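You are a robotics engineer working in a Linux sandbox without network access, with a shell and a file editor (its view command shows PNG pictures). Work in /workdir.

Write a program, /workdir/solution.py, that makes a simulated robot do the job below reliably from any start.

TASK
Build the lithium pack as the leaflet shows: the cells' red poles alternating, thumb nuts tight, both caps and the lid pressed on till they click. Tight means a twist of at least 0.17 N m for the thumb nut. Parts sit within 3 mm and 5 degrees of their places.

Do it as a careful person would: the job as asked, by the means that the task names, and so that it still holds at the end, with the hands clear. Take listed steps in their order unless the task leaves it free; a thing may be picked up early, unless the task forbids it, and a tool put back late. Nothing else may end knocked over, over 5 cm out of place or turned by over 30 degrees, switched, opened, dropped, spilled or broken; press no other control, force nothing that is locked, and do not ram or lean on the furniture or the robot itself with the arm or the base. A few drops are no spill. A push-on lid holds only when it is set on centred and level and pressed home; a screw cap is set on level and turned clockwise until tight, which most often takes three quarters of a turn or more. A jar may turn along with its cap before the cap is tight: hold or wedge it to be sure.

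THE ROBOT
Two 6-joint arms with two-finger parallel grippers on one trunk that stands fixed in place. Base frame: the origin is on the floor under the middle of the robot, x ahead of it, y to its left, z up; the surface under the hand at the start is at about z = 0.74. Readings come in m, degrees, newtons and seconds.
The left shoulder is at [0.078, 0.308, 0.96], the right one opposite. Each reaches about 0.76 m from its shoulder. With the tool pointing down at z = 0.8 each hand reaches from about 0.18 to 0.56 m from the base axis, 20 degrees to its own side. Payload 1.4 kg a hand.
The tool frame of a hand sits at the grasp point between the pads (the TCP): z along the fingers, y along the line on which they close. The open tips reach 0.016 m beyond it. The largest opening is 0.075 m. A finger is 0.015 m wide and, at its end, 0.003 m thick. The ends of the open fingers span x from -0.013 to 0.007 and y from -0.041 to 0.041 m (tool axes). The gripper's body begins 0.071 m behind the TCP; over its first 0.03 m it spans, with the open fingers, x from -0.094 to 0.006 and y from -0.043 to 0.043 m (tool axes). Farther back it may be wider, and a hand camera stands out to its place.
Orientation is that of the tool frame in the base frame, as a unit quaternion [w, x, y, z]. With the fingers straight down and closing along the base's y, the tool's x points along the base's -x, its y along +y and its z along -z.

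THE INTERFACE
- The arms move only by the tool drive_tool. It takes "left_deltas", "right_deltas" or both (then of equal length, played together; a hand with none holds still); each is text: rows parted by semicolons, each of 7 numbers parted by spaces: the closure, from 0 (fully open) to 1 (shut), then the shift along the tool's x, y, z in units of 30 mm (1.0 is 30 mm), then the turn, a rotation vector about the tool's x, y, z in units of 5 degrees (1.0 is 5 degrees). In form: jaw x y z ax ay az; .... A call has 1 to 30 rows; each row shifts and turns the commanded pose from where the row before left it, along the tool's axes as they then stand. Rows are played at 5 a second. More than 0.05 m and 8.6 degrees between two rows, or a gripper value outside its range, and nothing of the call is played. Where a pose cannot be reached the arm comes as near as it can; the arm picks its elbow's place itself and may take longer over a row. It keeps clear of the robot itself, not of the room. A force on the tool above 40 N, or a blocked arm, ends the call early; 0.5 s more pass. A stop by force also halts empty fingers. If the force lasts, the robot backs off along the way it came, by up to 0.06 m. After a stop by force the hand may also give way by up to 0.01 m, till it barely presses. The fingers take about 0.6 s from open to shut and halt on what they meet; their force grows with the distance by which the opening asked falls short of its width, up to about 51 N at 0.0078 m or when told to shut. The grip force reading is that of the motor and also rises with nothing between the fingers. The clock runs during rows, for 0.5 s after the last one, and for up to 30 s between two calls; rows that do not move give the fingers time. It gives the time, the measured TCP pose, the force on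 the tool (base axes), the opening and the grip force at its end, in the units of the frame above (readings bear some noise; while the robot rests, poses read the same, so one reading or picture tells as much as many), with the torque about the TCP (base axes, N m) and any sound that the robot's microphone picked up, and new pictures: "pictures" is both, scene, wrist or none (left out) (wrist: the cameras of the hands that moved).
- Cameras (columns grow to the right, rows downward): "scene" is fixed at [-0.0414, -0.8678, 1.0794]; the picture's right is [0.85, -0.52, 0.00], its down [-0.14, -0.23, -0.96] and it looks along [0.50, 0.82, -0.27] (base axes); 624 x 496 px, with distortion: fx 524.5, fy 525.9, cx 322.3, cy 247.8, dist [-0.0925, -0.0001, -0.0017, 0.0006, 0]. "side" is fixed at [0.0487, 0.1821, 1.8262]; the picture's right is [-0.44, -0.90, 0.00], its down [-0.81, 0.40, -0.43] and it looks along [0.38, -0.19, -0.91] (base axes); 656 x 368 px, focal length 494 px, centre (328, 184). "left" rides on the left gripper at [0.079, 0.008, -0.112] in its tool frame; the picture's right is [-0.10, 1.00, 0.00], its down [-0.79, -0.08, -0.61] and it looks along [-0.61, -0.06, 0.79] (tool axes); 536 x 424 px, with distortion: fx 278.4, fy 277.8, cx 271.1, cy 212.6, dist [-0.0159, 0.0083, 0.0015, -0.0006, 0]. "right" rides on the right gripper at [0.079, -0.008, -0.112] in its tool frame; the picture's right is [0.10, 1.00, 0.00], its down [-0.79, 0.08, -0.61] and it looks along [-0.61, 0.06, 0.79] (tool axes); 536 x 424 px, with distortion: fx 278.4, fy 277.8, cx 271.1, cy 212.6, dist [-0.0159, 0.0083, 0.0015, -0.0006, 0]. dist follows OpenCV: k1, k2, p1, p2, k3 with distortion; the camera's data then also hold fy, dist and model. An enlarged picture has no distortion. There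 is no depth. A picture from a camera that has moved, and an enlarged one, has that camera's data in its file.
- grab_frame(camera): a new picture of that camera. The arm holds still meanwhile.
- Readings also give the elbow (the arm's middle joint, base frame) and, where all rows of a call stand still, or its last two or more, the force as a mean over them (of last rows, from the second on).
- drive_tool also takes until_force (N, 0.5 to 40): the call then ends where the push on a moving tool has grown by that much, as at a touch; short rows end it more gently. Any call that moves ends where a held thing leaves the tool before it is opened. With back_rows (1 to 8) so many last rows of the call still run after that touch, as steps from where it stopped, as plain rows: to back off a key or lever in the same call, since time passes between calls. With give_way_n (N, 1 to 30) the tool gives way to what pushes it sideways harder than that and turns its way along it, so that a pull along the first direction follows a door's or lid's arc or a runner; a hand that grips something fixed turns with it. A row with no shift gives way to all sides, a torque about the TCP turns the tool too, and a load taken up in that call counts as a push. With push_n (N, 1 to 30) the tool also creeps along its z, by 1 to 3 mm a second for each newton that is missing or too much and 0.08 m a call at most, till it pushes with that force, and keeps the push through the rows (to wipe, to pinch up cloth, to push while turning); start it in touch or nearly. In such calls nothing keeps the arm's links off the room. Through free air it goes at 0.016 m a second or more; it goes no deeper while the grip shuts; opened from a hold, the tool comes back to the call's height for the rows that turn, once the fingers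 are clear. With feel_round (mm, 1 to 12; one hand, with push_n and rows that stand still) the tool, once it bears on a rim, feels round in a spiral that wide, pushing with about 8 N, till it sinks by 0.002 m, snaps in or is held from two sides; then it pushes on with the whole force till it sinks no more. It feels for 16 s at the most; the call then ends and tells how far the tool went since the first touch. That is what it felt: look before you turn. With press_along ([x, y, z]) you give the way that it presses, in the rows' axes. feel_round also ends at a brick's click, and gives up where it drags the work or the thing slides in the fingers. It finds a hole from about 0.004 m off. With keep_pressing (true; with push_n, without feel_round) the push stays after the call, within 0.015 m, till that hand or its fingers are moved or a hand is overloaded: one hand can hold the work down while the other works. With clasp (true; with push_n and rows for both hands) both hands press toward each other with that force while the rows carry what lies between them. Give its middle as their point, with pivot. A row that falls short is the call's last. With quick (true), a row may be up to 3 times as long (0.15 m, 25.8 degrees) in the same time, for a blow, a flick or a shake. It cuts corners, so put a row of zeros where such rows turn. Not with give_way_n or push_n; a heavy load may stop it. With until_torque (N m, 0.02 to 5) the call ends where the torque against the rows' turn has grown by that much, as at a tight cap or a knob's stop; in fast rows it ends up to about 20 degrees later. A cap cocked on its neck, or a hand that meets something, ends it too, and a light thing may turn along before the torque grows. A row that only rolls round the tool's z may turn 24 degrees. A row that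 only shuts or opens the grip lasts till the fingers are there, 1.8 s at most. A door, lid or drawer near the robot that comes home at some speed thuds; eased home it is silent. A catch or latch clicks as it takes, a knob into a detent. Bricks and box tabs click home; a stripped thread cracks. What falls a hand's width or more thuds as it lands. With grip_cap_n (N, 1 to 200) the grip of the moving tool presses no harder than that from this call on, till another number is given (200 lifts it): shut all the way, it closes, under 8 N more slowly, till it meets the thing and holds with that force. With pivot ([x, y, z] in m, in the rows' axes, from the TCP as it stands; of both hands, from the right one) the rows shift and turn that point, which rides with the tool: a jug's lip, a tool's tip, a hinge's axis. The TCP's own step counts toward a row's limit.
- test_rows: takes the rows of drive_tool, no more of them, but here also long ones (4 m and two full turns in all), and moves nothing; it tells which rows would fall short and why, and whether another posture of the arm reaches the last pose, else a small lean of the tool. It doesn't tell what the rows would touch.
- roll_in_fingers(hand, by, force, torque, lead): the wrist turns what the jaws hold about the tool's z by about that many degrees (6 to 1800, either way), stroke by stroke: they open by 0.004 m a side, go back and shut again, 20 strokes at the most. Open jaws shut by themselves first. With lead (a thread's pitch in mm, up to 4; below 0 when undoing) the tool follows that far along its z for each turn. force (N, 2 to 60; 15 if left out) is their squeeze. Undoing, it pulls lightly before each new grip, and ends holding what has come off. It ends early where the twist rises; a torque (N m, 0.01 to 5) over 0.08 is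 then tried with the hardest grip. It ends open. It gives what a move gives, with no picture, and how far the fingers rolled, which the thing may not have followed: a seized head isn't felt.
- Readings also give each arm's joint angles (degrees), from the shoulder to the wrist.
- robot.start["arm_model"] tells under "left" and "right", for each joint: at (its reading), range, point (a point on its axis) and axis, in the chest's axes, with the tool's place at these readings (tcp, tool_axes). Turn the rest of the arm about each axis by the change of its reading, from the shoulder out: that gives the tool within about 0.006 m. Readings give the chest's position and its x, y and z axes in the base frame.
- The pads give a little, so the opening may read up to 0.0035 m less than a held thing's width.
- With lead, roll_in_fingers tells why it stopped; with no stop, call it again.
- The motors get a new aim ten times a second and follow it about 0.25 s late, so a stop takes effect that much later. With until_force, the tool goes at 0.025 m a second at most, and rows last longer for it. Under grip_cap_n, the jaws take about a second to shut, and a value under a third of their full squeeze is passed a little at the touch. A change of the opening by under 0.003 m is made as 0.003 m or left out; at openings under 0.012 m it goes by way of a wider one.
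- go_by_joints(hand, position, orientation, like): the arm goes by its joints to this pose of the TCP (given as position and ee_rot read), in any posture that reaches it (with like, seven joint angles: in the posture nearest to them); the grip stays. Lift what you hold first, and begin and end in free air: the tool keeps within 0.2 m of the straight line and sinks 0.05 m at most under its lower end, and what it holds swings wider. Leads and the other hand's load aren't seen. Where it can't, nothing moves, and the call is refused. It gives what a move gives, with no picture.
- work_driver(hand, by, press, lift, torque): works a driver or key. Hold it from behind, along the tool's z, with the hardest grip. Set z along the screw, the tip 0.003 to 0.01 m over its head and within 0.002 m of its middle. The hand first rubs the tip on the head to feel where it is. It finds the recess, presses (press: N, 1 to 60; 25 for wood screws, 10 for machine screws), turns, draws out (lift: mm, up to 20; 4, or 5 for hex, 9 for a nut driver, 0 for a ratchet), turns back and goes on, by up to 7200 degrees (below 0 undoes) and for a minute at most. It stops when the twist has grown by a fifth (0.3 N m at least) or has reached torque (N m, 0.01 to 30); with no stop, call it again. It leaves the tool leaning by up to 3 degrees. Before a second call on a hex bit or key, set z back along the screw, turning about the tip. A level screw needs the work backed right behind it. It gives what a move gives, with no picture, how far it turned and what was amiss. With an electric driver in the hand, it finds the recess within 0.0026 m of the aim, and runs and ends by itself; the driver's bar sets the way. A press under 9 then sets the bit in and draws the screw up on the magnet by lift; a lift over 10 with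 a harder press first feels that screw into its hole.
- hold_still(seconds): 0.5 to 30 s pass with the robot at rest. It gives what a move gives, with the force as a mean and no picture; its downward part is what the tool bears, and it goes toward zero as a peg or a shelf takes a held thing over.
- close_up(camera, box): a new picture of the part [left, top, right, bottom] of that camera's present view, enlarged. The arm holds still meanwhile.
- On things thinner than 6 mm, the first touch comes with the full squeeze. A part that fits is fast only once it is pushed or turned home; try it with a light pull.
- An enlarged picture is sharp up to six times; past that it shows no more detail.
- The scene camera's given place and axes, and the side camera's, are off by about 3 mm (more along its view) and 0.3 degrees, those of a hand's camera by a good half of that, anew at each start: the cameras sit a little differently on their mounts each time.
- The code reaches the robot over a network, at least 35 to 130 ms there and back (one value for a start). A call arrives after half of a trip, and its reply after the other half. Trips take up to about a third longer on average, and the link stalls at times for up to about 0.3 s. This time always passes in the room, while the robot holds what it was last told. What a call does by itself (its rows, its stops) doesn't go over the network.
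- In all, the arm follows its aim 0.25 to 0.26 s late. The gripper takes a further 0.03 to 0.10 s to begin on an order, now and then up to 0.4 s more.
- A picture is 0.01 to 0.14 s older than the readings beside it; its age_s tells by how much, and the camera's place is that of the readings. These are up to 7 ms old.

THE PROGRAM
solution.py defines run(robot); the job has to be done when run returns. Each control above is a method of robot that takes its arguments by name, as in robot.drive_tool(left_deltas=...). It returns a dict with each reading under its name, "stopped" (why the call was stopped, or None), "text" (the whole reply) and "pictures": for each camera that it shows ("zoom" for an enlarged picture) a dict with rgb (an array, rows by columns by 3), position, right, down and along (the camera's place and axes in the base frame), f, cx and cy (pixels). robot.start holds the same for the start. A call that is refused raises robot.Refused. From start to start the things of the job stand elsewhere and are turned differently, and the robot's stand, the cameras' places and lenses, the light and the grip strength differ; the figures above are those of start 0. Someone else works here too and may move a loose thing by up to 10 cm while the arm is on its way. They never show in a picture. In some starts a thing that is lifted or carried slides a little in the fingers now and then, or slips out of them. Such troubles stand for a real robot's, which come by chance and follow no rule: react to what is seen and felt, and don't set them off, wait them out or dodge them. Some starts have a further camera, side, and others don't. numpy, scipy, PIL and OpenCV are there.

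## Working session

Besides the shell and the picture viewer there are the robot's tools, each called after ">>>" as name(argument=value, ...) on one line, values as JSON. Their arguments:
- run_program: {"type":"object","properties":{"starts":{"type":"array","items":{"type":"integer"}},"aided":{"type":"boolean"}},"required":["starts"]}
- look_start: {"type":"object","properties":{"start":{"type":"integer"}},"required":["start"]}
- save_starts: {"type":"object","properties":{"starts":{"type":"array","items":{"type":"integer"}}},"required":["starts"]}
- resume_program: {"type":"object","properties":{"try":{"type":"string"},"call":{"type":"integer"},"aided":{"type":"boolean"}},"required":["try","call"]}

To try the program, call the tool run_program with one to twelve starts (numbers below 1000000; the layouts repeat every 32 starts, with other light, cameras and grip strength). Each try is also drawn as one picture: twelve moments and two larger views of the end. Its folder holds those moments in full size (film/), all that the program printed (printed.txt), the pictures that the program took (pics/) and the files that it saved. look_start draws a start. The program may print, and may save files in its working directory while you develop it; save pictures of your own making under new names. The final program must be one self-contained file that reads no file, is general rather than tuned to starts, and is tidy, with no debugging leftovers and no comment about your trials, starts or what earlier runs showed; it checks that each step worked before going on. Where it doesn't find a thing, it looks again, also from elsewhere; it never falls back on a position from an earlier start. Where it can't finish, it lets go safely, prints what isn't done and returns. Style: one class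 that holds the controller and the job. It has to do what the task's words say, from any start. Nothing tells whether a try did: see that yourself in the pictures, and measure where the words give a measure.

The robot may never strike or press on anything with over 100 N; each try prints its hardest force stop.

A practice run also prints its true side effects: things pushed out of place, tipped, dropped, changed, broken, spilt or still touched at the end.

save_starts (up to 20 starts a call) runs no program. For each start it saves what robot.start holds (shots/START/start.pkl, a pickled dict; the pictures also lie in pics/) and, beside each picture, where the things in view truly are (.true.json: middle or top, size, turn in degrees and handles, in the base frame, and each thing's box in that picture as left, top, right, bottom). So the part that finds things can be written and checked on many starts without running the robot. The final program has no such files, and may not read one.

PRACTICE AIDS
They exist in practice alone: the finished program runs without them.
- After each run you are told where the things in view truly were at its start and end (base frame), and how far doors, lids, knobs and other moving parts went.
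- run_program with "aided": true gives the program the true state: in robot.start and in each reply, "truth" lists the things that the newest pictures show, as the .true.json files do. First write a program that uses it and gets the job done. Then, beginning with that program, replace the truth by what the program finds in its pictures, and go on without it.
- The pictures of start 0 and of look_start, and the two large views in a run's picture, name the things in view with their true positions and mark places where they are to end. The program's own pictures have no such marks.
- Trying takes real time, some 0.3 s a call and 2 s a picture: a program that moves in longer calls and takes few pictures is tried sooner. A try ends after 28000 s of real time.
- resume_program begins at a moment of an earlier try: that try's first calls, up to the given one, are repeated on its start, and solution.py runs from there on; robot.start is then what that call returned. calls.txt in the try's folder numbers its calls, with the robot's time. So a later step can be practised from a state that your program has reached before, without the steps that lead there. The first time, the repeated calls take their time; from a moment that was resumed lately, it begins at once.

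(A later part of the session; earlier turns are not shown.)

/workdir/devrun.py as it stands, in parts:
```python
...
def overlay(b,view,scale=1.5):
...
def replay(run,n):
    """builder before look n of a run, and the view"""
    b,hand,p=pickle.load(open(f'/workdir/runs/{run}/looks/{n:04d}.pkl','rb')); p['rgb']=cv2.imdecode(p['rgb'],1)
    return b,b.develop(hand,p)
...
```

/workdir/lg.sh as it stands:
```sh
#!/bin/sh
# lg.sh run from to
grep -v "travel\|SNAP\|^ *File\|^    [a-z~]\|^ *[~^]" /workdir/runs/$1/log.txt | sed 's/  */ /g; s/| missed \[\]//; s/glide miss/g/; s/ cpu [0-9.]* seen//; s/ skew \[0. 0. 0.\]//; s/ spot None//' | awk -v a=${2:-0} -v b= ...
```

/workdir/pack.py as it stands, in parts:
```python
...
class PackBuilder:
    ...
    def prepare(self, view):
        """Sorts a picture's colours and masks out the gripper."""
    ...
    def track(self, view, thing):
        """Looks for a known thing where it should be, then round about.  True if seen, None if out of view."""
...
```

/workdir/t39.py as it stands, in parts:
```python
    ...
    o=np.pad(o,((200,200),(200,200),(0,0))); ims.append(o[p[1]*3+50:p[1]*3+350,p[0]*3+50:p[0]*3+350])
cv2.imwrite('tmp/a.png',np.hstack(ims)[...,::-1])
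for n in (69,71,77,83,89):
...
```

>>> run_program(starts=[8,9,10,11,12,13,14,15])

```text
start 8: the program ran to its end; ended at 1683 s after 1105 calls; force stops 0; side effects: none; picture: runs/028_start8/film.png
truly, at the start (base frame, m): cell case middle [0.548, -0.013, 0.774], turned -94.0 degrees; lithium cell middle [0.359, -0.016, 0.798], turned -138.0 degrees; lithium cell middle [0.478, 0.143, 0.798], turned 82.0 degrees; lithium cell middle [0.65, 0.11, 0.798], turned 177.0 degrees; lithium cell middle [0.449, 0.28, 0.798], turned -13.0 degrees; air spacer middle [0.611, 0.33, 0.779], turned -60.0 degrees; air spacer middle [0.638, 0.282, 0.779], turned -60.0 degrees; air spacer middle [0.665, 0.234, 0.779], turned -60.0 degrees; bus bar middle [0.438, -0.058, 0.747], turned -108.0 degrees; bus bar middle [0.405, -0.32, 0.747], turned 13.0 degrees; bus bar middle [0.49, -0.317, 0.747], turned -94.0 degrees; thumb nut middle [0.45, 0.027, 0.752], turned -140.0 degrees; thumb nut middle [0.41, -0.427, 0.752], turned -103.0 degrees; thumb nut middle [0.347, -0.408, 0.752], turned 150.0 degrees; thumb nut middle [0.688, -0.085, 0.752], turned -50.0 degrees; thumb nut middle [0.352, -0.188, 0.752], turned 92.0 degrees
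truly, at the end (base frame, m): cell case middle [0.374, -0.026, 0.774], turned -93.0 degrees; lithium cell middle [0.372, -0.051, 0.803], turned -93.0 degrees; lithium cell middle [0.375, -0.002, 0.803], turned 87.0 degrees; lithium cell middle [0.369, -0.101, 0.803], turned 86.0 degrees; lithium cell middle [0.379, 0.049, 0.803], turned -94.0 degrees; air spacer middle [0.376, 0.024, 0.776], turned -94.0 degrees; air spacer middle [0.373, -0.026, 0.776], turned -94.0 degrees; air spacer middle [0.371, -0.076, 0.776], turned -93.0 degrees; bus bar middle [0.401, 0.022, 0.857], turned -94.0 degrees; bus bar middle [0.396, -0.077, 0.857], turned 87.0 degrees; bus bar middle [0.349, -0.024, 0.857], turned -94.0 degrees; thumb nut middle [0.403, 0.047, 0.864], turned 75.0 degrees; thumb nut middle [0.4, -0.003, 0.864], turned 56.0 degrees; thumb nut middle [0.35, 0.001, 0.864], turned -68.0 degrees; thumb nut middle [0.394, -0.102, 0.864], turned 165.0 degrees; thumb nut middle [0.347, -0.049, 0.864], turned -138.0 degrees

start 9: the program ran to its end; ended at 2367 s after 1401 calls; force stops 0; side effects: none; picture: runs/028_start9/film.png
truly, at the start (base frame, m): cell case middle [0.399, 0.124, 0.774], turned -81.0 degrees; lithium cell middle [0.363, 0.319, 0.798], turned 130.0 degrees; lithium cell middle [0.252, -0.026, 0.798], turned 174.0 degrees; lithium cell middle [0.347, 0.455, 0.798], turned 101.0 degrees; lithium cell middle [0.543, 0.214, 0.798], turned 49.0 degrees; air spacer middle [0.482, 0.438, 0.779], turned -63.0 degrees; air spacer middle [0.507, 0.389, 0.779], turned -63.0 degrees; air spacer middle [0.532, 0.34, 0.779], turned -63.0 degrees; bus bar middle [0.555, -0.021, 0.747], turned 93.0 degrees; bus bar middle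 [0.278, -0.457, 0.747], turned -2.0 degrees; bus bar middle [0.497, -0.445, 0.747], turned 170.0 degrees; thumb nut middle [0.455, -0.107, 0.752], turned 15.0 degrees; thumb nut middle [0.56, 0.095, 0.752], turned -85.0 degrees; thumb nut middle [0.354, -0.149, 0.752], turned -102.0 degrees; thumb nut middle [0.3, -0.127, 0.752], turned -1.0 degrees; thumb nut middle [0.39, -0.34, 0.752], turned 2.0 degrees
truly, at the end (base frame, m): cell case middle [0.298, 0.021, 0.774], turned -81.0 degrees; lithium cell middle [0.286, 0.094, 0.803], turned -80.0 degrees; lithium cell middle [0.294, 0.045, 0.803], turned 99.0 degrees; lithium cell middle [0.302, -0.004, 0.803], turned -81.0 degrees; lithium cell middle [0.31, -0.054, 0.803], turned 99.0 degrees; air spacer middle [0.291, 0.07, 0.776], turned -81.0 degrees; air spacer middle [0.299, 0.02, 0.776], turned -81.0 degrees; air spacer middle [0.306, -0.029, 0.776], turned -81.0 degrees; bus bar middle [0.331, -0.025, 0.857], turned 99.0 degrees; bus bar middle [0.273, 0.017, 0.857], turned 98.0 degrees; bus bar middle [0.314, 0.074, 0.857], turned 100.0 degrees; thumb nut middle [0.278, -0.008, 0.864], turned 80.0 degrees; thumb nut middle [0.327, 0.0, 0.864], turned -110.0 degrees; thumb nut middle [0.27, 0.041, 0.864], turned 38.0 degrees; thumb nut middle [0.311, 0.099, 0.864], turned 46.0 degrees; thumb nut middle [0.319, 0.049, 0.864], turned 166.0 degrees
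Stopped, as a part is missing or out of reach. Not done: lid at (0, 0)

start 10: the program ran to its end; ended at 1610 s after 1028 calls; force stops 0; side effects: none; picture: runs/028_start10/film.png
truly, at the start (base frame, m): cell case middle [0.39, -0.025, 0.774], turned -93.0 degrees; lithium cell middle [0.294, 0.143, 0.798], turned 141.0 degrees; lithium cell middle [0.219, 0.249, 0.798], turned 29.0 degrees; lithium cell middle [0.357, 0.402, 0.798], turned -86.0 degrees; lithium cell middle [0.245, 0.399, 0.798], turned 131.0 degrees; air spacer middle [0.426, 0.254, 0.779], turned -70.0 degrees; air spacer middle [0.445, 0.202, 0.779], turned -70.0 degrees; air spacer middle [0.464, 0.151, 0.779], turned -70.0 degrees; bus bar middle [0.328, -0.313, 0.747], turned -120.0 degrees; bus bar middle [0.294, -0.39, 0.747], turned 18.0 degrees; bus bar middle [0.211, -0.189, 0.747], turned -156.0 degrees; thumb nut middle [0.488, -0.035, 0.752], turned 95.0 degrees; thumb nut middle [0.272, -0.059, 0.752], turned 49.0 degrees; thumb nut middle [0.243, 0.0, 0.752], turned -105.0 degrees; thumb nut middle [0.215, -0.127, 0.752], turned 165.0 degrees; thumb nut middle [0.216, -0.465, 0.752], turned -109.0 degrees
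truly, at the end (base frame, m): cell case middle [0.346, -0.024, 0.774], turned -93.0 degrees; lithium cell middle [0.35, 0.05, 0.803], turned -94.0 degrees; lithium cell middle [0.347, 0.0, 0.803], turned 87.0 degrees; lithium cell middle [0.344, -0.05, 0.803], turned -94.0 degrees; lithium cell middle [0.341, -0.099, 0.803], turned 87.0 degrees; air spacer middle [0.346, -0.025, 0.776], turned -93.0 degrees; air spacer middle [0.349, 0.025, 0.776], turned -94.0 degrees; air spacer middle [0.342, -0.074, 0.776], turned -94.0 degrees; bus bar middle [0.373, 0.023, 0.857], turned 87.0 degrees; bus bar middle [0.367, -0.076, 0.857], turned -93.0 degrees; thumb nut middle [0.369, -0.051, 0.864], turned -133.0 degrees; thumb nut middle [0.319, -0.048, 0.864], turned 86.0 degrees; thumb nut middle [0.375, 0.049, 0.864], turned -129.0 degrees; thumb nut middle [0.366, -0.101, 0.864], turned -101.0 degrees; thumb nut middle [0.322, 0.002, 0.864], turned -58.0 degrees; thumb nut middle [0.372, -0.001, 0.864], turned -142.0 degrees

start 11: the program ran to its end; ended at 1337 s after 839 calls; force stops 0; side effects: none; picture: runs/028_start11/film.png
truly, at the start (base frame, m): cell case middle [0.404, -0.115, 0.774], turned -116.0 degrees; lithium cell middle [0.198, 0.176, 0.798], turned 159.0 degrees; lithium cell middle [0.295, 0.229, 0.798], turned -17.0 degrees; lithium cell middle [0.399, 0.351, 0.798], turned -59.0 degrees; lithium cell middle [0.258, 0.072, 0.798], turned 135.0 degrees; air spacer middle [0.442, 0.258, 0.779], turned -101.0 degrees; air spacer middle [0.432, 0.204, 0.779], turned -101.0 degrees; air spacer middle [0.422, 0.15, 0.779], turned -101.0 degrees; bus bar middle [0.31, -0.413, 0.747], turned -177.0 degrees; bus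 bar middle [0.355, -0.562, 0.747], turned 67.0 degrees; bus bar middle [0.24, -0.546, 0.747], turned 105.0 degrees; thumb nut middle [0.348, 0.06, 0.752], turned -61.0 degrees; thumb nut middle [0.293, -0.617, 0.752], turned 25.0 degrees; thumb nut middle [0.398, -0.276, 0.752], turned 64.0 degrees; thumb nut middle [0.207, -0.192, 0.752], turned -143.0 degrees; thumb nut middle [0.228, -0.261, 0.752], turned -84.0 degrees
truly, at the end (base frame, m): cell case middle [0.404, -0.115, 0.774], turned -116.0 degrees; lithium cell middle [0.313, 0.244, 0.758], turned 179.0 degrees; lithium cell middle [0.393, -0.136, 0.803], turned -116.0 degrees; lithium cell middle [0.436, -0.048, 0.803], turned -116.0 degrees; lithium cell middle [0.415, -0.092, 0.803], turned 64.0 degrees; air spacer middle [0.381, -0.16, 0.776], turned -116.0 degrees; air spacer middle [0.403, -0.115, 0.776], turned -116.0 degrees; air spacer middle [0.425, -0.07, 0.776], turned -116.0 degrees; bus bar middle [0.31, -0.413, 0.747], turned -177.0 degrees; bus bar middle [0.355, -0.562, 0.747], turned 67.0 degrees; bus bar middle [0.24, -0.546, 0.747], turned 105.0 degrees; thumb nut middle [0.348, 0.06, 0.752], turned -61.0 degrees; thumb nut middle [0.293, -0.617, 0.752], turned 25.0 degrees; thumb nut middle [0.398, -0.276, 0.752], turned 64.0 degrees; thumb nut middle [0.207, -0.192, 0.752], turned -143.0 degrees; thumb nut middle [0.228, -0.261, 0.752], turned -84.0 degrees
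Stopped, as a part is missing or out of reach. Not done: cell at (75, 0), bar at (-50, 25), bar at (0, -25), bar at (50, 25), nut at (-75, 25), nut at (-25, 25), nut at (-25, -25), nut at (25, -25), nut at (25, 25), nut at (75, 25), red cap at (-75, -25), black cap at (75, -25), lid at (0, 0)

start 12: the program ran to its end; ended at 1375 s after 862 calls; force stops 0; side effects: none; picture: runs/028_start12/film.png
truly, at the start (base frame, m): cell case middle [0.463, 0.06, 0.774], turned 131.0 degrees; lithium cell middle [0.592, 0.318, 0.798], turned 3.0 degrees; lithium cell middle [0.31, 0.305, 0.798], turned -24.0 degrees; lithium cell middle [0.29, 0.419, 0.798], turned -163.0 degrees; lithium cell middle [0.288, 0.151, 0.798], turned 1.0 degrees; air spacer middle [0.46, 0.383, 0.779], turned -69.0 degrees; air spacer middle [0.479, 0.331, 0.779], turned -69.0 degrees; air spacer middle [0.499, 0.28, 0.779], turned -69.0 degrees; bus bar middle [0.35, -0.302, 0.747], turned 3.0 degrees; bus bar middle [0.529, -0.429, 0.747], turned -37.0 degrees; bus bar middle [0.352, -0.374, 0.747], turned 104.0 degrees; thumb nut middle [0.27, 0.007, 0.752], turned -127.0 degrees; thumb nut middle [0.445, -0.169, 0.752], turned -47.0 degrees; thumb nut middle [0.242, 0.072, 0.752], turned -41.0 degrees; thumb nut middle [0.254, -0.427, 0.752], turned -160.0 degrees; thumb nut middle [0.26, -0.241, 0.752], turned -177.0 degrees
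truly, at the end (base frame, m): cell case middle [0.349, 0.074, 0.774], turned 108.0 degrees; lithium cell middle [0.326, 0.144, 0.803], turned -71.0 degrees; lithium cell middle [0.357, 0.05, 0.803], turned -72.0 degrees; lithium cell middle [0.373, 0.003, 0.803], turned 108.0 degrees; lithium cell middle [0.342, 0.097, 0.803], turned 108.0 degrees; air spacer middle [0.365, 0.026, 0.776], turned -72.0 degrees; air spacer middle [0.334, 0.121, 0.776], turned -72.0 degrees; air spacer middle [0.349, 0.074, 0.776], turned -72.0 degrees; bus bar middle [0.31, 0.113, 0.857], turned 109.0 degrees; bus bar middle [0.373, 0.081, 0.857], turned -73.0 degrees; bus bar middle [0.342, 0.019, 0.857], turned 109.0 degrees; thumb nut middle [0.253, 0.008, 0.751], turned -98.0 degrees; thumb nut middle [0.318, 0.09, 0.864], turned 9.0 degrees; thumb nut middle [0.333, 0.043, 0.864], turned -61.0 degrees; thumb nut middle [0.349, -0.005, 0.864], turned -1.0 degrees; thumb nut middle [0.365, 0.106, 0.864], turned 45.0 degrees
Stopped, as a part is missing or out of reach. Not done: nut at (75, 25), red cap at (-75, -25), black cap at (75, -25), lid at (0, 0)

start 13: the program ran to its end; ended at 1609 s after 1010 calls; force stops 0; side effects: none; picture: runs/028_start13/film.png
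truly, at the start (base frame, m): cell case middle [0.531, -0.104, 0.774], turned 173.0 degrees; lithium cell middle [0.43, 0.08, 0.798], turned -66.0 degrees; lithium cell middle [0.396, 0.244, 0.798], turned -24.0 degrees; lithium cell middle [0.423, 0.457, 0.798], turned 42.0 degrees; lithium cell middle [0.32, 0.074, 0.798], turned 92.0 degrees; air spacer middle [0.612, 0.286, 0.779], turned -93.0 degrees; air spacer middle [0.609, 0.231, 0.779], turned -93.0 degrees; air spacer middle [0.606, 0.176, 0.779], turned -93.0 degrees; bus bar middle [0.315, -0.157, 0.747], turned 44.0 degrees; bus bar middle [0.386, -0.408, 0.747], turned 44.0 degrees; bus bar middle [0.428, -0.581, 0.747], turned -30.0 degrees; thumb nut middle [0.37, -0.042, 0.752], turned -178.0 degrees; thumb nut middle [0.361, -0.322, 0.752], turned 59.0 degrees; thumb nut middle [0.439, -0.524, 0.752], turned 65.0 degrees; thumb nut middle [0.391, -0.12, 0.752], turned -66.0 degrees; thumb nut middle [0.282, -0.282, 0.752], turned 62.0 degrees
truly, at the end (base frame, m): cell case middle [0.384, -0.061, 0.774], turned 158.0 degrees; lithium cell middle [0.408, -0.07, 0.803], turned -22.0 degrees; lithium cell middle [0.36, -0.051, 0.803], turned 158.0 degrees; lithium cell middle [0.315, -0.034, 0.803], turned -22.0 degrees; lithium cell middle [0.454, -0.089, 0.803], turned 158.0 degrees; air spacer middle [0.431, -0.079, 0.776], turned 158.0 degrees; air spacer middle [0.384, -0.061, 0.776], turned 158.0 degrees; air spacer middle [0.338, -0.042, 0.776], turned 158.0 degrees; bus bar middle [0.329, -0.065, 0.857], turned 159.0 degrees; bus bar middle [0.422, -0.102, 0.857], turned 159.0 degrees; bus bar middle [0.394, -0.037, 0.857], turned 158.0 degrees; thumb nut middle [0.305, -0.056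, 0.864], turned 96.0 degrees; thumb nut middle [0.398, -0.094, 0.864], turned 90.0 degrees; thumb nut middle [0.417, -0.047, 0.864], turned 101.0 degrees; thumb nut middle [0.352, -0.075, 0.864], turned -36.0 degrees; thumb nut middle [0.444, -0.112, 0.864], turned 77.0 degrees

start 14: the program ran to its end; ended at 1541 s after 1003 calls; force stops 0; side effects: none; picture: runs/028_start14/film.png
truly, at the start (base frame, m): cell case middle [0.472, 0.033, 0.774], turned 115.0 degrees; lithium cell middle [0.441, 0.443, 0.798], turned 0.0 degrees; lithium cell middle [0.262, 0.43, 0.798], turned -146.0 degrees; lithium cell middle [0.365, 0.24, 0.798], turned 62.0 degrees; lithium cell middle [0.335, 0.138, 0.798], turned 162.0 degrees; air spacer middle [0.495, 0.328, 0.779], turned -79.0 degrees; air spacer middle [0.505, 0.274, 0.779], turned -79.0 degrees; air spacer middle [0.516, 0.22, 0.779], turned -79.0 degrees; bus bar middle [0.403, -0.347, 0.747], turned -125.0 degrees; bus bar middle [0.341, -0.137, 0.747], turned -16.0 degrees; bus bar middle [0.268, -0.422, 0.747], turned 83.0 degrees; thumb nut middle [0.25, -0.184, 0.752], turned 144.0 degrees; thumb nut middle [0.559, -0.113, 0.752], turned 85.0 degrees; thumb nut middle [0.579, -0.17, 0.752], turned -9.0 degrees; thumb nut middle [0.393, -0.266, 0.752], turned 20.0 degrees; thumb nut middle [0.434, -0.189, 0.752], turned -32.0 degrees
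truly, at the end (base frame, m): cell case middle [0.341, 0.019, 0.774], turned 116.0 degrees; lithium cell middle [0.352, -0.004, 0.803], turned -65.0 degrees; lithium cell middle [0.374, -0.049, 0.803], turned 116.0 degrees; lithium cell middle [0.308, 0.086, 0.803], turned -64.0 degrees; lithium cell middle [0.331, 0.041, 0.803], turned 116.0 degrees; air spacer middle [0.363, -0.026, 0.776], turned 116.0 degrees; air spacer middle [0.341, 0.019, 0.776], turned 116.0 degrees; air spacer middle [0.32, 0.064, 0.776], turned 116.0 degrees; bus bar middle [0.341, -0.037, 0.857], turned -64.0 degrees; bus bar middle [0.296, 0.051, 0.857], turned 117.0 degrees; bus bar middle [0.363, 0.03, 0.857], turned 115.0 degrees; thumb nut middle [0.375, 0.007, 0.864], turned 10.0 degrees; thumb nut middle [0.308, 0.03, 0.864], turned 34.0 degrees; thumb nut middle [0.286, 0.076, 0.864], turned -50.0 degrees; thumb nut middle [0.353, 0.052, 0.864], turned -169.0 degrees; thumb nut middle [0.33, -0.015, 0.864], turned 117.0 degrees

start 15: the program ran to its end; ended at 1570 s after 1021 calls; force stops 0; side effects: none; picture: runs/028_start15/film.png
truly, at the start (base frame, m): cell case middle [0.507, 0.024, 0.774], turned 60.0 degrees; lithium cell middle [0.435, 0.284, 0.798], turned -175.0 degrees; lithium cell middle [0.496, 0.188, 0.798], turned 78.0 degrees; lithium cell middle [0.373, 0.425, 0.798], turned 75.0 degrees; lithium cell middle [0.367, 0.183, 0.798], turned -12.0 degrees; air spacer middle [0.632, 0.393, 0.779], turned -107.0 degrees; air spacer middle [0.616, 0.34, 0.779], turned -107.0 degrees; air spacer middle [0.599, 0.288, 0.779], turned -107.0 degrees; bus bar middle [0.36, -0.172, 0.747], turned 25.0 degrees; bus bar middle [0.439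, -0.364, 0.747], turned 142.0 degrees; bus bar middle [0.631, -0.164, 0.747], turned 83.0 degrees; thumb nut middle [0.36, -0.004, 0.752], turned 58.0 degrees; thumb nut middle [0.591, -0.439, 0.752], turned -97.0 degrees; thumb nut middle [0.496, -0.162, 0.752], turned 40.0 degrees; thumb nut middle [0.643, -0.086, 0.752], turned 75.0 degrees; thumb nut middle [0.376, 0.046, 0.752], turned 149.0 degrees
truly, at the end (base frame, m): cell case middle [0.375, -0.078, 0.774], turned 90.0 degrees; lithium cell middle [0.375, -0.053, 0.803], turned 90.0 degrees; lithium cell middle [0.375, -0.003, 0.803], turned -90.0 degrees; lithium cell middle [0.376, -0.103, 0.803], turned -90.0 degrees; lithium cell middle [0.376, -0.152, 0.803], turned 91.0 degrees; air spacer middle [0.375, -0.028, 0.776], turned 90.0 degrees; air spacer middle [0.376, -0.078, 0.776], turned -90.0 degrees; air spacer middle [0.376, -0.128, 0.776], turned -90.0 degrees; bus bar middle [0.351, -0.127, 0.857], turned 91.0 degrees; bus bar middle [0.401, -0.077, 0.857], turned 90.0 degrees; bus bar middle [0.35, -0.028, 0.857], turned 91.0 degrees; thumb nut middle [0.401, -0.102, 0.864], turned 80.0 degrees; thumb nut middle [0.35, -0.053, 0.864], turned -134.0 degrees; thumb nut middle [0.351, -0.103, 0.864], turned 178.0 degrees; thumb nut middle [0.35, -0.003, 0.864], turned 75.0 degrees; thumb nut middle [0.4, -0.052, 0.864], turned -139.0 degrees
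```

```bash
cd /workdir; python3 ev.py 028_start8 028_start10 028_start13 028_start14 028_start15 | cut -c1-200
```

```text
== 028_start8
141 [take l spacer 7 t20] slide [-1.6, -0.0, -2.3, 0.2, -0.2, -0.1]
253 [take l spacer 9 t10] slide [1.0, -0.1, 2.8, -0.3, -0.3, -0.0]
303 [take l cell 4 t20] slide [1.8, -0.2, 3.8, 0.0, -1.4, 0.3]
385 [take l cell 5 t50] slide [-0.7, 2.0, -0.5, -6.2, -0.4, -4.6]
386 [set_down l cell 5 t50] stopped in row 17 (left hand): the arm was blocked []
386 [set_down l cell 5 t50] stopped in row 17 (left hand): the arm was blocked; the commanded pose is now the measured one
414 [take r cell 5 t0] slide [0.3, 0.1, -2.8, 0.3, -0.2, -0.0]
420 [insert r cell 5 t0] slide [0.6, 0.1, 2.3, 0.1, -1.9, -0.2]
== 028_start10
460 [insert r nut 18 t0] slide [1.5, -1.0, 0.5, -2.6, -10.5, 0.4]
466 [insert r nut 18 t0] slide [0.0, 0.4, -0.4, 1.1, -1.0, -0.0]
624 [insert r nut 15 t0] nut [-1.6 1.7 7.2] tilt 0.5 RIM
870 [take r lid 6 t10] the lid is not where it should be + + + + + +
994 [take r lid 6 t30] the lid is not where it should be
== 028_start13
101 [take l spacer 9 t30] slide [-2.5, -0.1, -1.1, -0.2, -0.4, -0.1]
394 [insert r bar 10 t0] bar [-2.1 -1.2 8.9] tilt 0.7 RIM
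935 [take r lid 6 t10] the lid is not where it should be + + +
== 028_start14
43 [take l cell 2 t0] stopped in row 6 (left hand): the held thing left the tool []
43 [take l cell 2 t0] stopped in row 6 (left hand): the held thing left the tool; the commanded pose is now the measured one
195 [take l cell 4 t-20] stopped in row 7 (left hand): the held thing left the tool []
195 [take l cell 4 t-20] stopped in row 7 (left hand): the held thing left the tool; the commanded pose is now the measured one
213 [insert l cell 5 t-20] slide [-1.7, 0.3, 6.4, 0.2, -1.1, -0.5]
550 [take l nut 13 t0] slide [-0.1, 0.2, -2.5, -0.2, -0.1, 0.0]
796 [insert r nut 17 t0] nut [ 0.1 -1. 7.3] tilt 0.5 RIM
907 [take r lid 6 t40] the lid is not where it should be + + + +
954 [take r lid 6 t30] slide [3.4, 0.0, 3.3, -0.6, 0.7, -0.1]
966 [take r lid 6 t20] the lid is not where it should be
== 028_start15
256 [insert r cell 4 t0] slide [1.2, -0.2, 5.7, -0.1, -1.3, 0.2]
829 [take r nut 17 t30] slide [3.4, -0.1, 3.5, 0.2, 0.2, -0.1]
```

```bash
cd /workdir; python3 ev.py 028_start9 028_start11 028_start12 | cut -c1-200
```

```text
== 028_start9
742 [insert l nut 17 t0] nut [-0.1 -0.8 6.9] tilt 0.2 RIM
1024 [take r nut 18 t0] slide [0.3, 0.0, -3.0, -0.0, 0.2, 0.0]
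1034 [insert r nut 18 t0] nut [-1.1 1.7 6.3] tilt 0.3 RIM
1154 [take r lid 6 t10] the lid is not where it should be + + + + + +
1287 [take r lid 6 t30] the lid is not where it should be
1317 [take r lid 6 t10] the lid is not where it should be
1333 [take r lid 6 t30] the lid is not where it should be
1340 [take r lid 6 t10] the lid is not where it should be +
== 028_start11
198 [take r cell 2 t10] stopped in row 7 (right hand): the held thing left the tool []
198 [take r cell 2 t10] stopped in row 7 (right hand): the held thing left the tool; the commanded pose is now the measured one
264 [insert r cell 5 t0] stopped in row 11 (right hand): the held thing left the tool ['heard: thud']
264 [insert r cell 5 t0] stopped in row 11 (right hand): the held thing left the tool; the commanded pose is now the measured one
== 028_start12
181 [insert l cell 2 t0] slide [-1.0, -0.1, 5.2, -0.1, -1.3, 0.3]
494 [insert l nut 14 t0] stopped in row 6 (left hand): the held thing left the tool []
494 [insert l nut 14 t0] stopped in row 6 (left hand): the held thing left the tool; the commanded pose is now the measured one
506 [take r nut 15 t0] things have moved round the nut
```

```bash
cd /workdir; ./lg.sh 028_start13 920 975 200; ls runs/028_start13/ov | tail -22 | tr '\n' ' '
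```

```text
 920 1496.2 g [-4.1 2.6 -9.3] [-0.5 0.1 1. ] F [-9.3 6. -4.7] z 23.6
 921 1496.2 look right lid6 rack1  in hand [-0.3 0. -0.1 -0.3 0. 0. ]
 921 1496.2 set_down [right lid 6 tilt 50 g5 cost 12.8 spot [0.523, -0.412]]
 924 1504.5 look right lid6  in hand [-0.2 0. -0.1 -0.3 0.1 0. ]
 925 1505.6 g [0. 3.6 1.2] [-0.6 0.6 -0.1] F [-0.9 0.6 -1.6] z 7.2
 926 1506.4 g [-1.4 -0.2 -1.5] [ 0.1 -0.2 -0.2] F [-2.9 -0.4 -1.5] z 4.5
 927 1507.6 g [-0. -0.3 4.3] [ 0.1 -0.2 -0.2] F [-1. -0.8 0.9] z 0.3
 927 1507.6 release right 
 927 1507.6 bear right 0
 929 1510.0 jaws 28.4 -> 28.6 0.0
 929 1510.0 withdraw right lid 6
 930 1511.4 g [-3.7 0.7 -5.3] [ 0.3 0.3 -0.6] F [-3. -0.7 -1.2] z 132.0
 931 1511.4 look right lid6  
 931 1511.4 fill lid at (0, 0)
 931 1511.4 take [right lid 6 tilt 10 g1 cost 0.9]
 932 1512.4 jaws 28.4 -> 28.6 0.0
 934 1514.8 look right | missed ['lid 6'] 
 935 1514.8 forget lid 6
 935 1514.8 look right | missed ['lid 6'] 
 935 1514.8 forget lid 6
 935 1514.8 TROUBLE the lid is not where it should be
 935 1514.8 recover
 935 1514.8 search 
 935 1514.8 look_at 
 936 1516.5 jaws 75.0 -> 74.7 0.1
 938 1517.7 look right | missed ['lid 6'] 
 938 1517.7 look_at 
 939 1518.8 jaws 75.0 -> 74.7 0.1
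 941 1520.0 look right | missed ['lid 6'] 
 941 1520.0 look_at 
 942 1521.0 jaws 75.0 -> 74.7 0.0
 944 1523.4 look right | missed ['lid 6'] 
 944 1523.4 look_at 
 945 1524.4 jaws 75.0 -> 74.7 0.1
 947 1529.0 look right blackcap20 nut18 nut17 nut16 nut14 nut13 bar11 bar10 spacer9 spacer8 cell5 cell4 cell3 cell2 case0 lid6  
 947 1529.0 fill lid at (0, 0)
 947 1529.0 take [right lid 6 tilt 10 g1 cost 1.8]
 948 1530.6 jaws 28.4 -> 28.2 0.0
 950 1532.8 look right | missed ['lid 6'] 
 951 1532.8 forget lid 6
 951 1532.8 look right | missed ['lid 6'] 
 951 1532.8 forget lid 6
 951 1532.8 TROUBLE the lid is not where it should be
 951 1532.8 recover
 951 1532.8 search 
 951 1532.8 look_at 
 952 1534.4 jaws 75.0 -> 75.0 0.1
 954 1539.4 look right lid6  
 954 1539.4 fill lid at (0, 0)
 954 1539.4 take [right lid 6 tilt 10 g1 cost 0.9]
 955 1540.8 jaws 28.4 -> 28.1 0.0
 957 1542.8 look right | missed ['lid 6'] 
 958 1542.8 forget lid 6
 958 1542.8 look right | missed ['lid 6'] 
 958 1542.8 forget lid 6
 958 1542.8 TROUBLE the lid is not where it should be
 958 1542.8 recover
 958 1542.8 search 
 958 1542.8 look_at 
 959 1544.5 jaws 75.0 -> 75.0 0.1
 961 1548.2 look right lid6  
 961 1548.2 fill lid at (0, 0)
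 961 1548.2 take [right lid 6 tilt 10 g1 cost 2.9]
 962 1549.7 jaws 28.4 -> 28.1 0.0
 964 1553.5 look right | missed ['lid 6'] 
 965 1553.5 forget lid 6
 965 1553.5 look right | missed ['lid 6'] 
 965 1553.5 forget lid 6
 965 1553.5 TROUBLE the lid is not where it should be
 965 1553.5 recover
 965 1553.5 search 
 965 1553.5 look_at 
 966 1555.1 jaws 75.0 -> 74.7 0.0
 968 1557.2 look right lid6  
 968 1557.2 fill lid at (0, 0)
 968 1557.2 take [right lid 6 tilt 10 g1 cost 3.8]
 969 1558.6 jaws 28.4 -> 28.6 0.1
 971 1564.0 look right lid6  
 971 1564.0 line_up right lid 6 0.0015
 972 1565.3 g [-2.3 0.3 -2.1] [-0.5 -0.4 0.1] F [-8.8 0.9 -2.4] z 131.5
 973 1566.1 g [-0.2 0.7 0.3] [ 0.3 0.1 -0.3] F [ 3.4 -1.3 0. ] z 134.0
 974 1566.1 look right lid6  
 975 1567.5 g [1.9 0.3 5.6] [ 1. 0.3 -0.5] F [ 5.8 -1.7 1.5] z 112.2
 975 1567.5 line_up right lid 6 0.0012
0941.jpg 0944.jpg 0947.jpg 0950.jpg 0951.jpg 0954.jpg 0957.jpg 0958.jpg 0961.jpg 0964.jpg 0965.jpg 0968.jpg 0971.jpg 0974.jpg 0977.jpg 0980.jpg 0984.jpg 0987.jpg 0989.jpg 0995.jpg 1001.jpg 1009.jpg 
```

```bash
cd /workdir; cat > t42.py <<'EOF'
from off import *
import devrun
from devrun import replay, overlay
run=sys.argv[1]; name=sys.argv[2]; ims=[]
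for n in map(int,sys.argv[3:]):
    b,v=replay(run,n); t=[t for t in b.things if t.name==name][0]
    b.prepare(v); 
    orig=b.align
    def al(view,thing,*a):
        f=orig(view,thing,*a); print(n,thing.name,None if f is None else (f.count,round(f.quality,2),round(f.weakest,2))); return f
    b.align=al
    print(b.track(v,t))
    ims.append(overlay(b,v))
cv2.imwrite('tmp/a.png',np.hstack(ims)[:,:,::-1])
EOF
cat off.py | head -20; python3 t42.py 028_start13 "lid 6" 934 971
```

```text
"""offline helpers: run make_out on saved surveys, draw overlays"""
import os; os.environ['OPENBLAS_NUM_THREADS']='1'
import sys, pickle, json, time, glob, types
sys.path.insert(0,'/workdir')
import numpy as np, cv2, pack
from pack import *
from PIL import Image
KIND={'cell case':'case','lithium cell':'cell','air spacer':'spacer','bus bar':'bar','thumb nut':'nut'}
def truth(k):
    t=json.load(open(f'/workdir/shots/{k%32}/pics/000_scene.true.json'))
    return t
def load(path,cls=pack.PackBuilder):
    start,pics=pickle.load(open(path,'rb'))
    b=cls(types.SimpleNamespace(start=start))
    views=[]
    for name,p,op in pics:
        h=b.hands[name=='right']; h.opening=op
        views.append(b.develop(h,p))
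    return b,views
def overlay(b,view,scale=1.5,prep=True,things=None):
934 lid 6 (np.int64(308), np.float64(0.28), np.float64(0.27))
934 lid 6 (np.int64(286), np.float64(0.14), np.float64(0.13))
False
971 lid 6 (np.int64(327), np.float64(0.47), np.float64(0.39))
971 lid 6 (np.int64(324), np.float64(0.46), np.float64(0.38))
True
```

View /workdir/tmp/a.png

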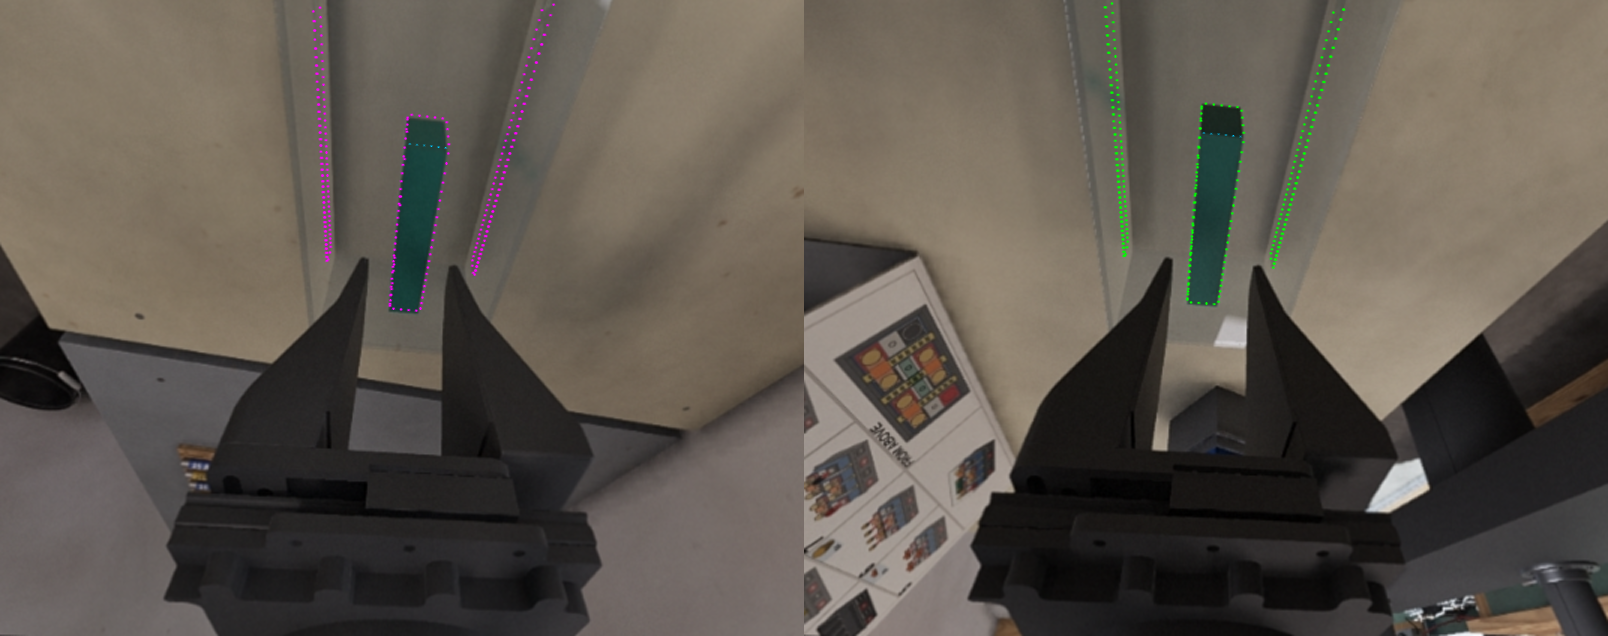

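```bash
cd /workdir; cat > t43.py <<'EOF'
from off import *
from devrun import replay, overlay
run=sys.argv[1]; ims=[]
for n in map(int,sys.argv[2:]):
    b,v=replay(run,n); ims.append(cv2.resize(v.raw[:300],None,fx=1.2,fy=1.2,interpolation=cv2.INTER_CUBIC))
while len(ims)%3: ims.append(0*ims[0])
cv2.imwrite('tmp/a.png',np.vstack([np.hstack(ims[i:i+3]) for i in range(0,len(ims),3)])[:,:,::-1])
EOF
python3 t43.py 028_start13 924 931 938 941 944 947 954 961 968 980 984 989
```

```text
(no output)
```

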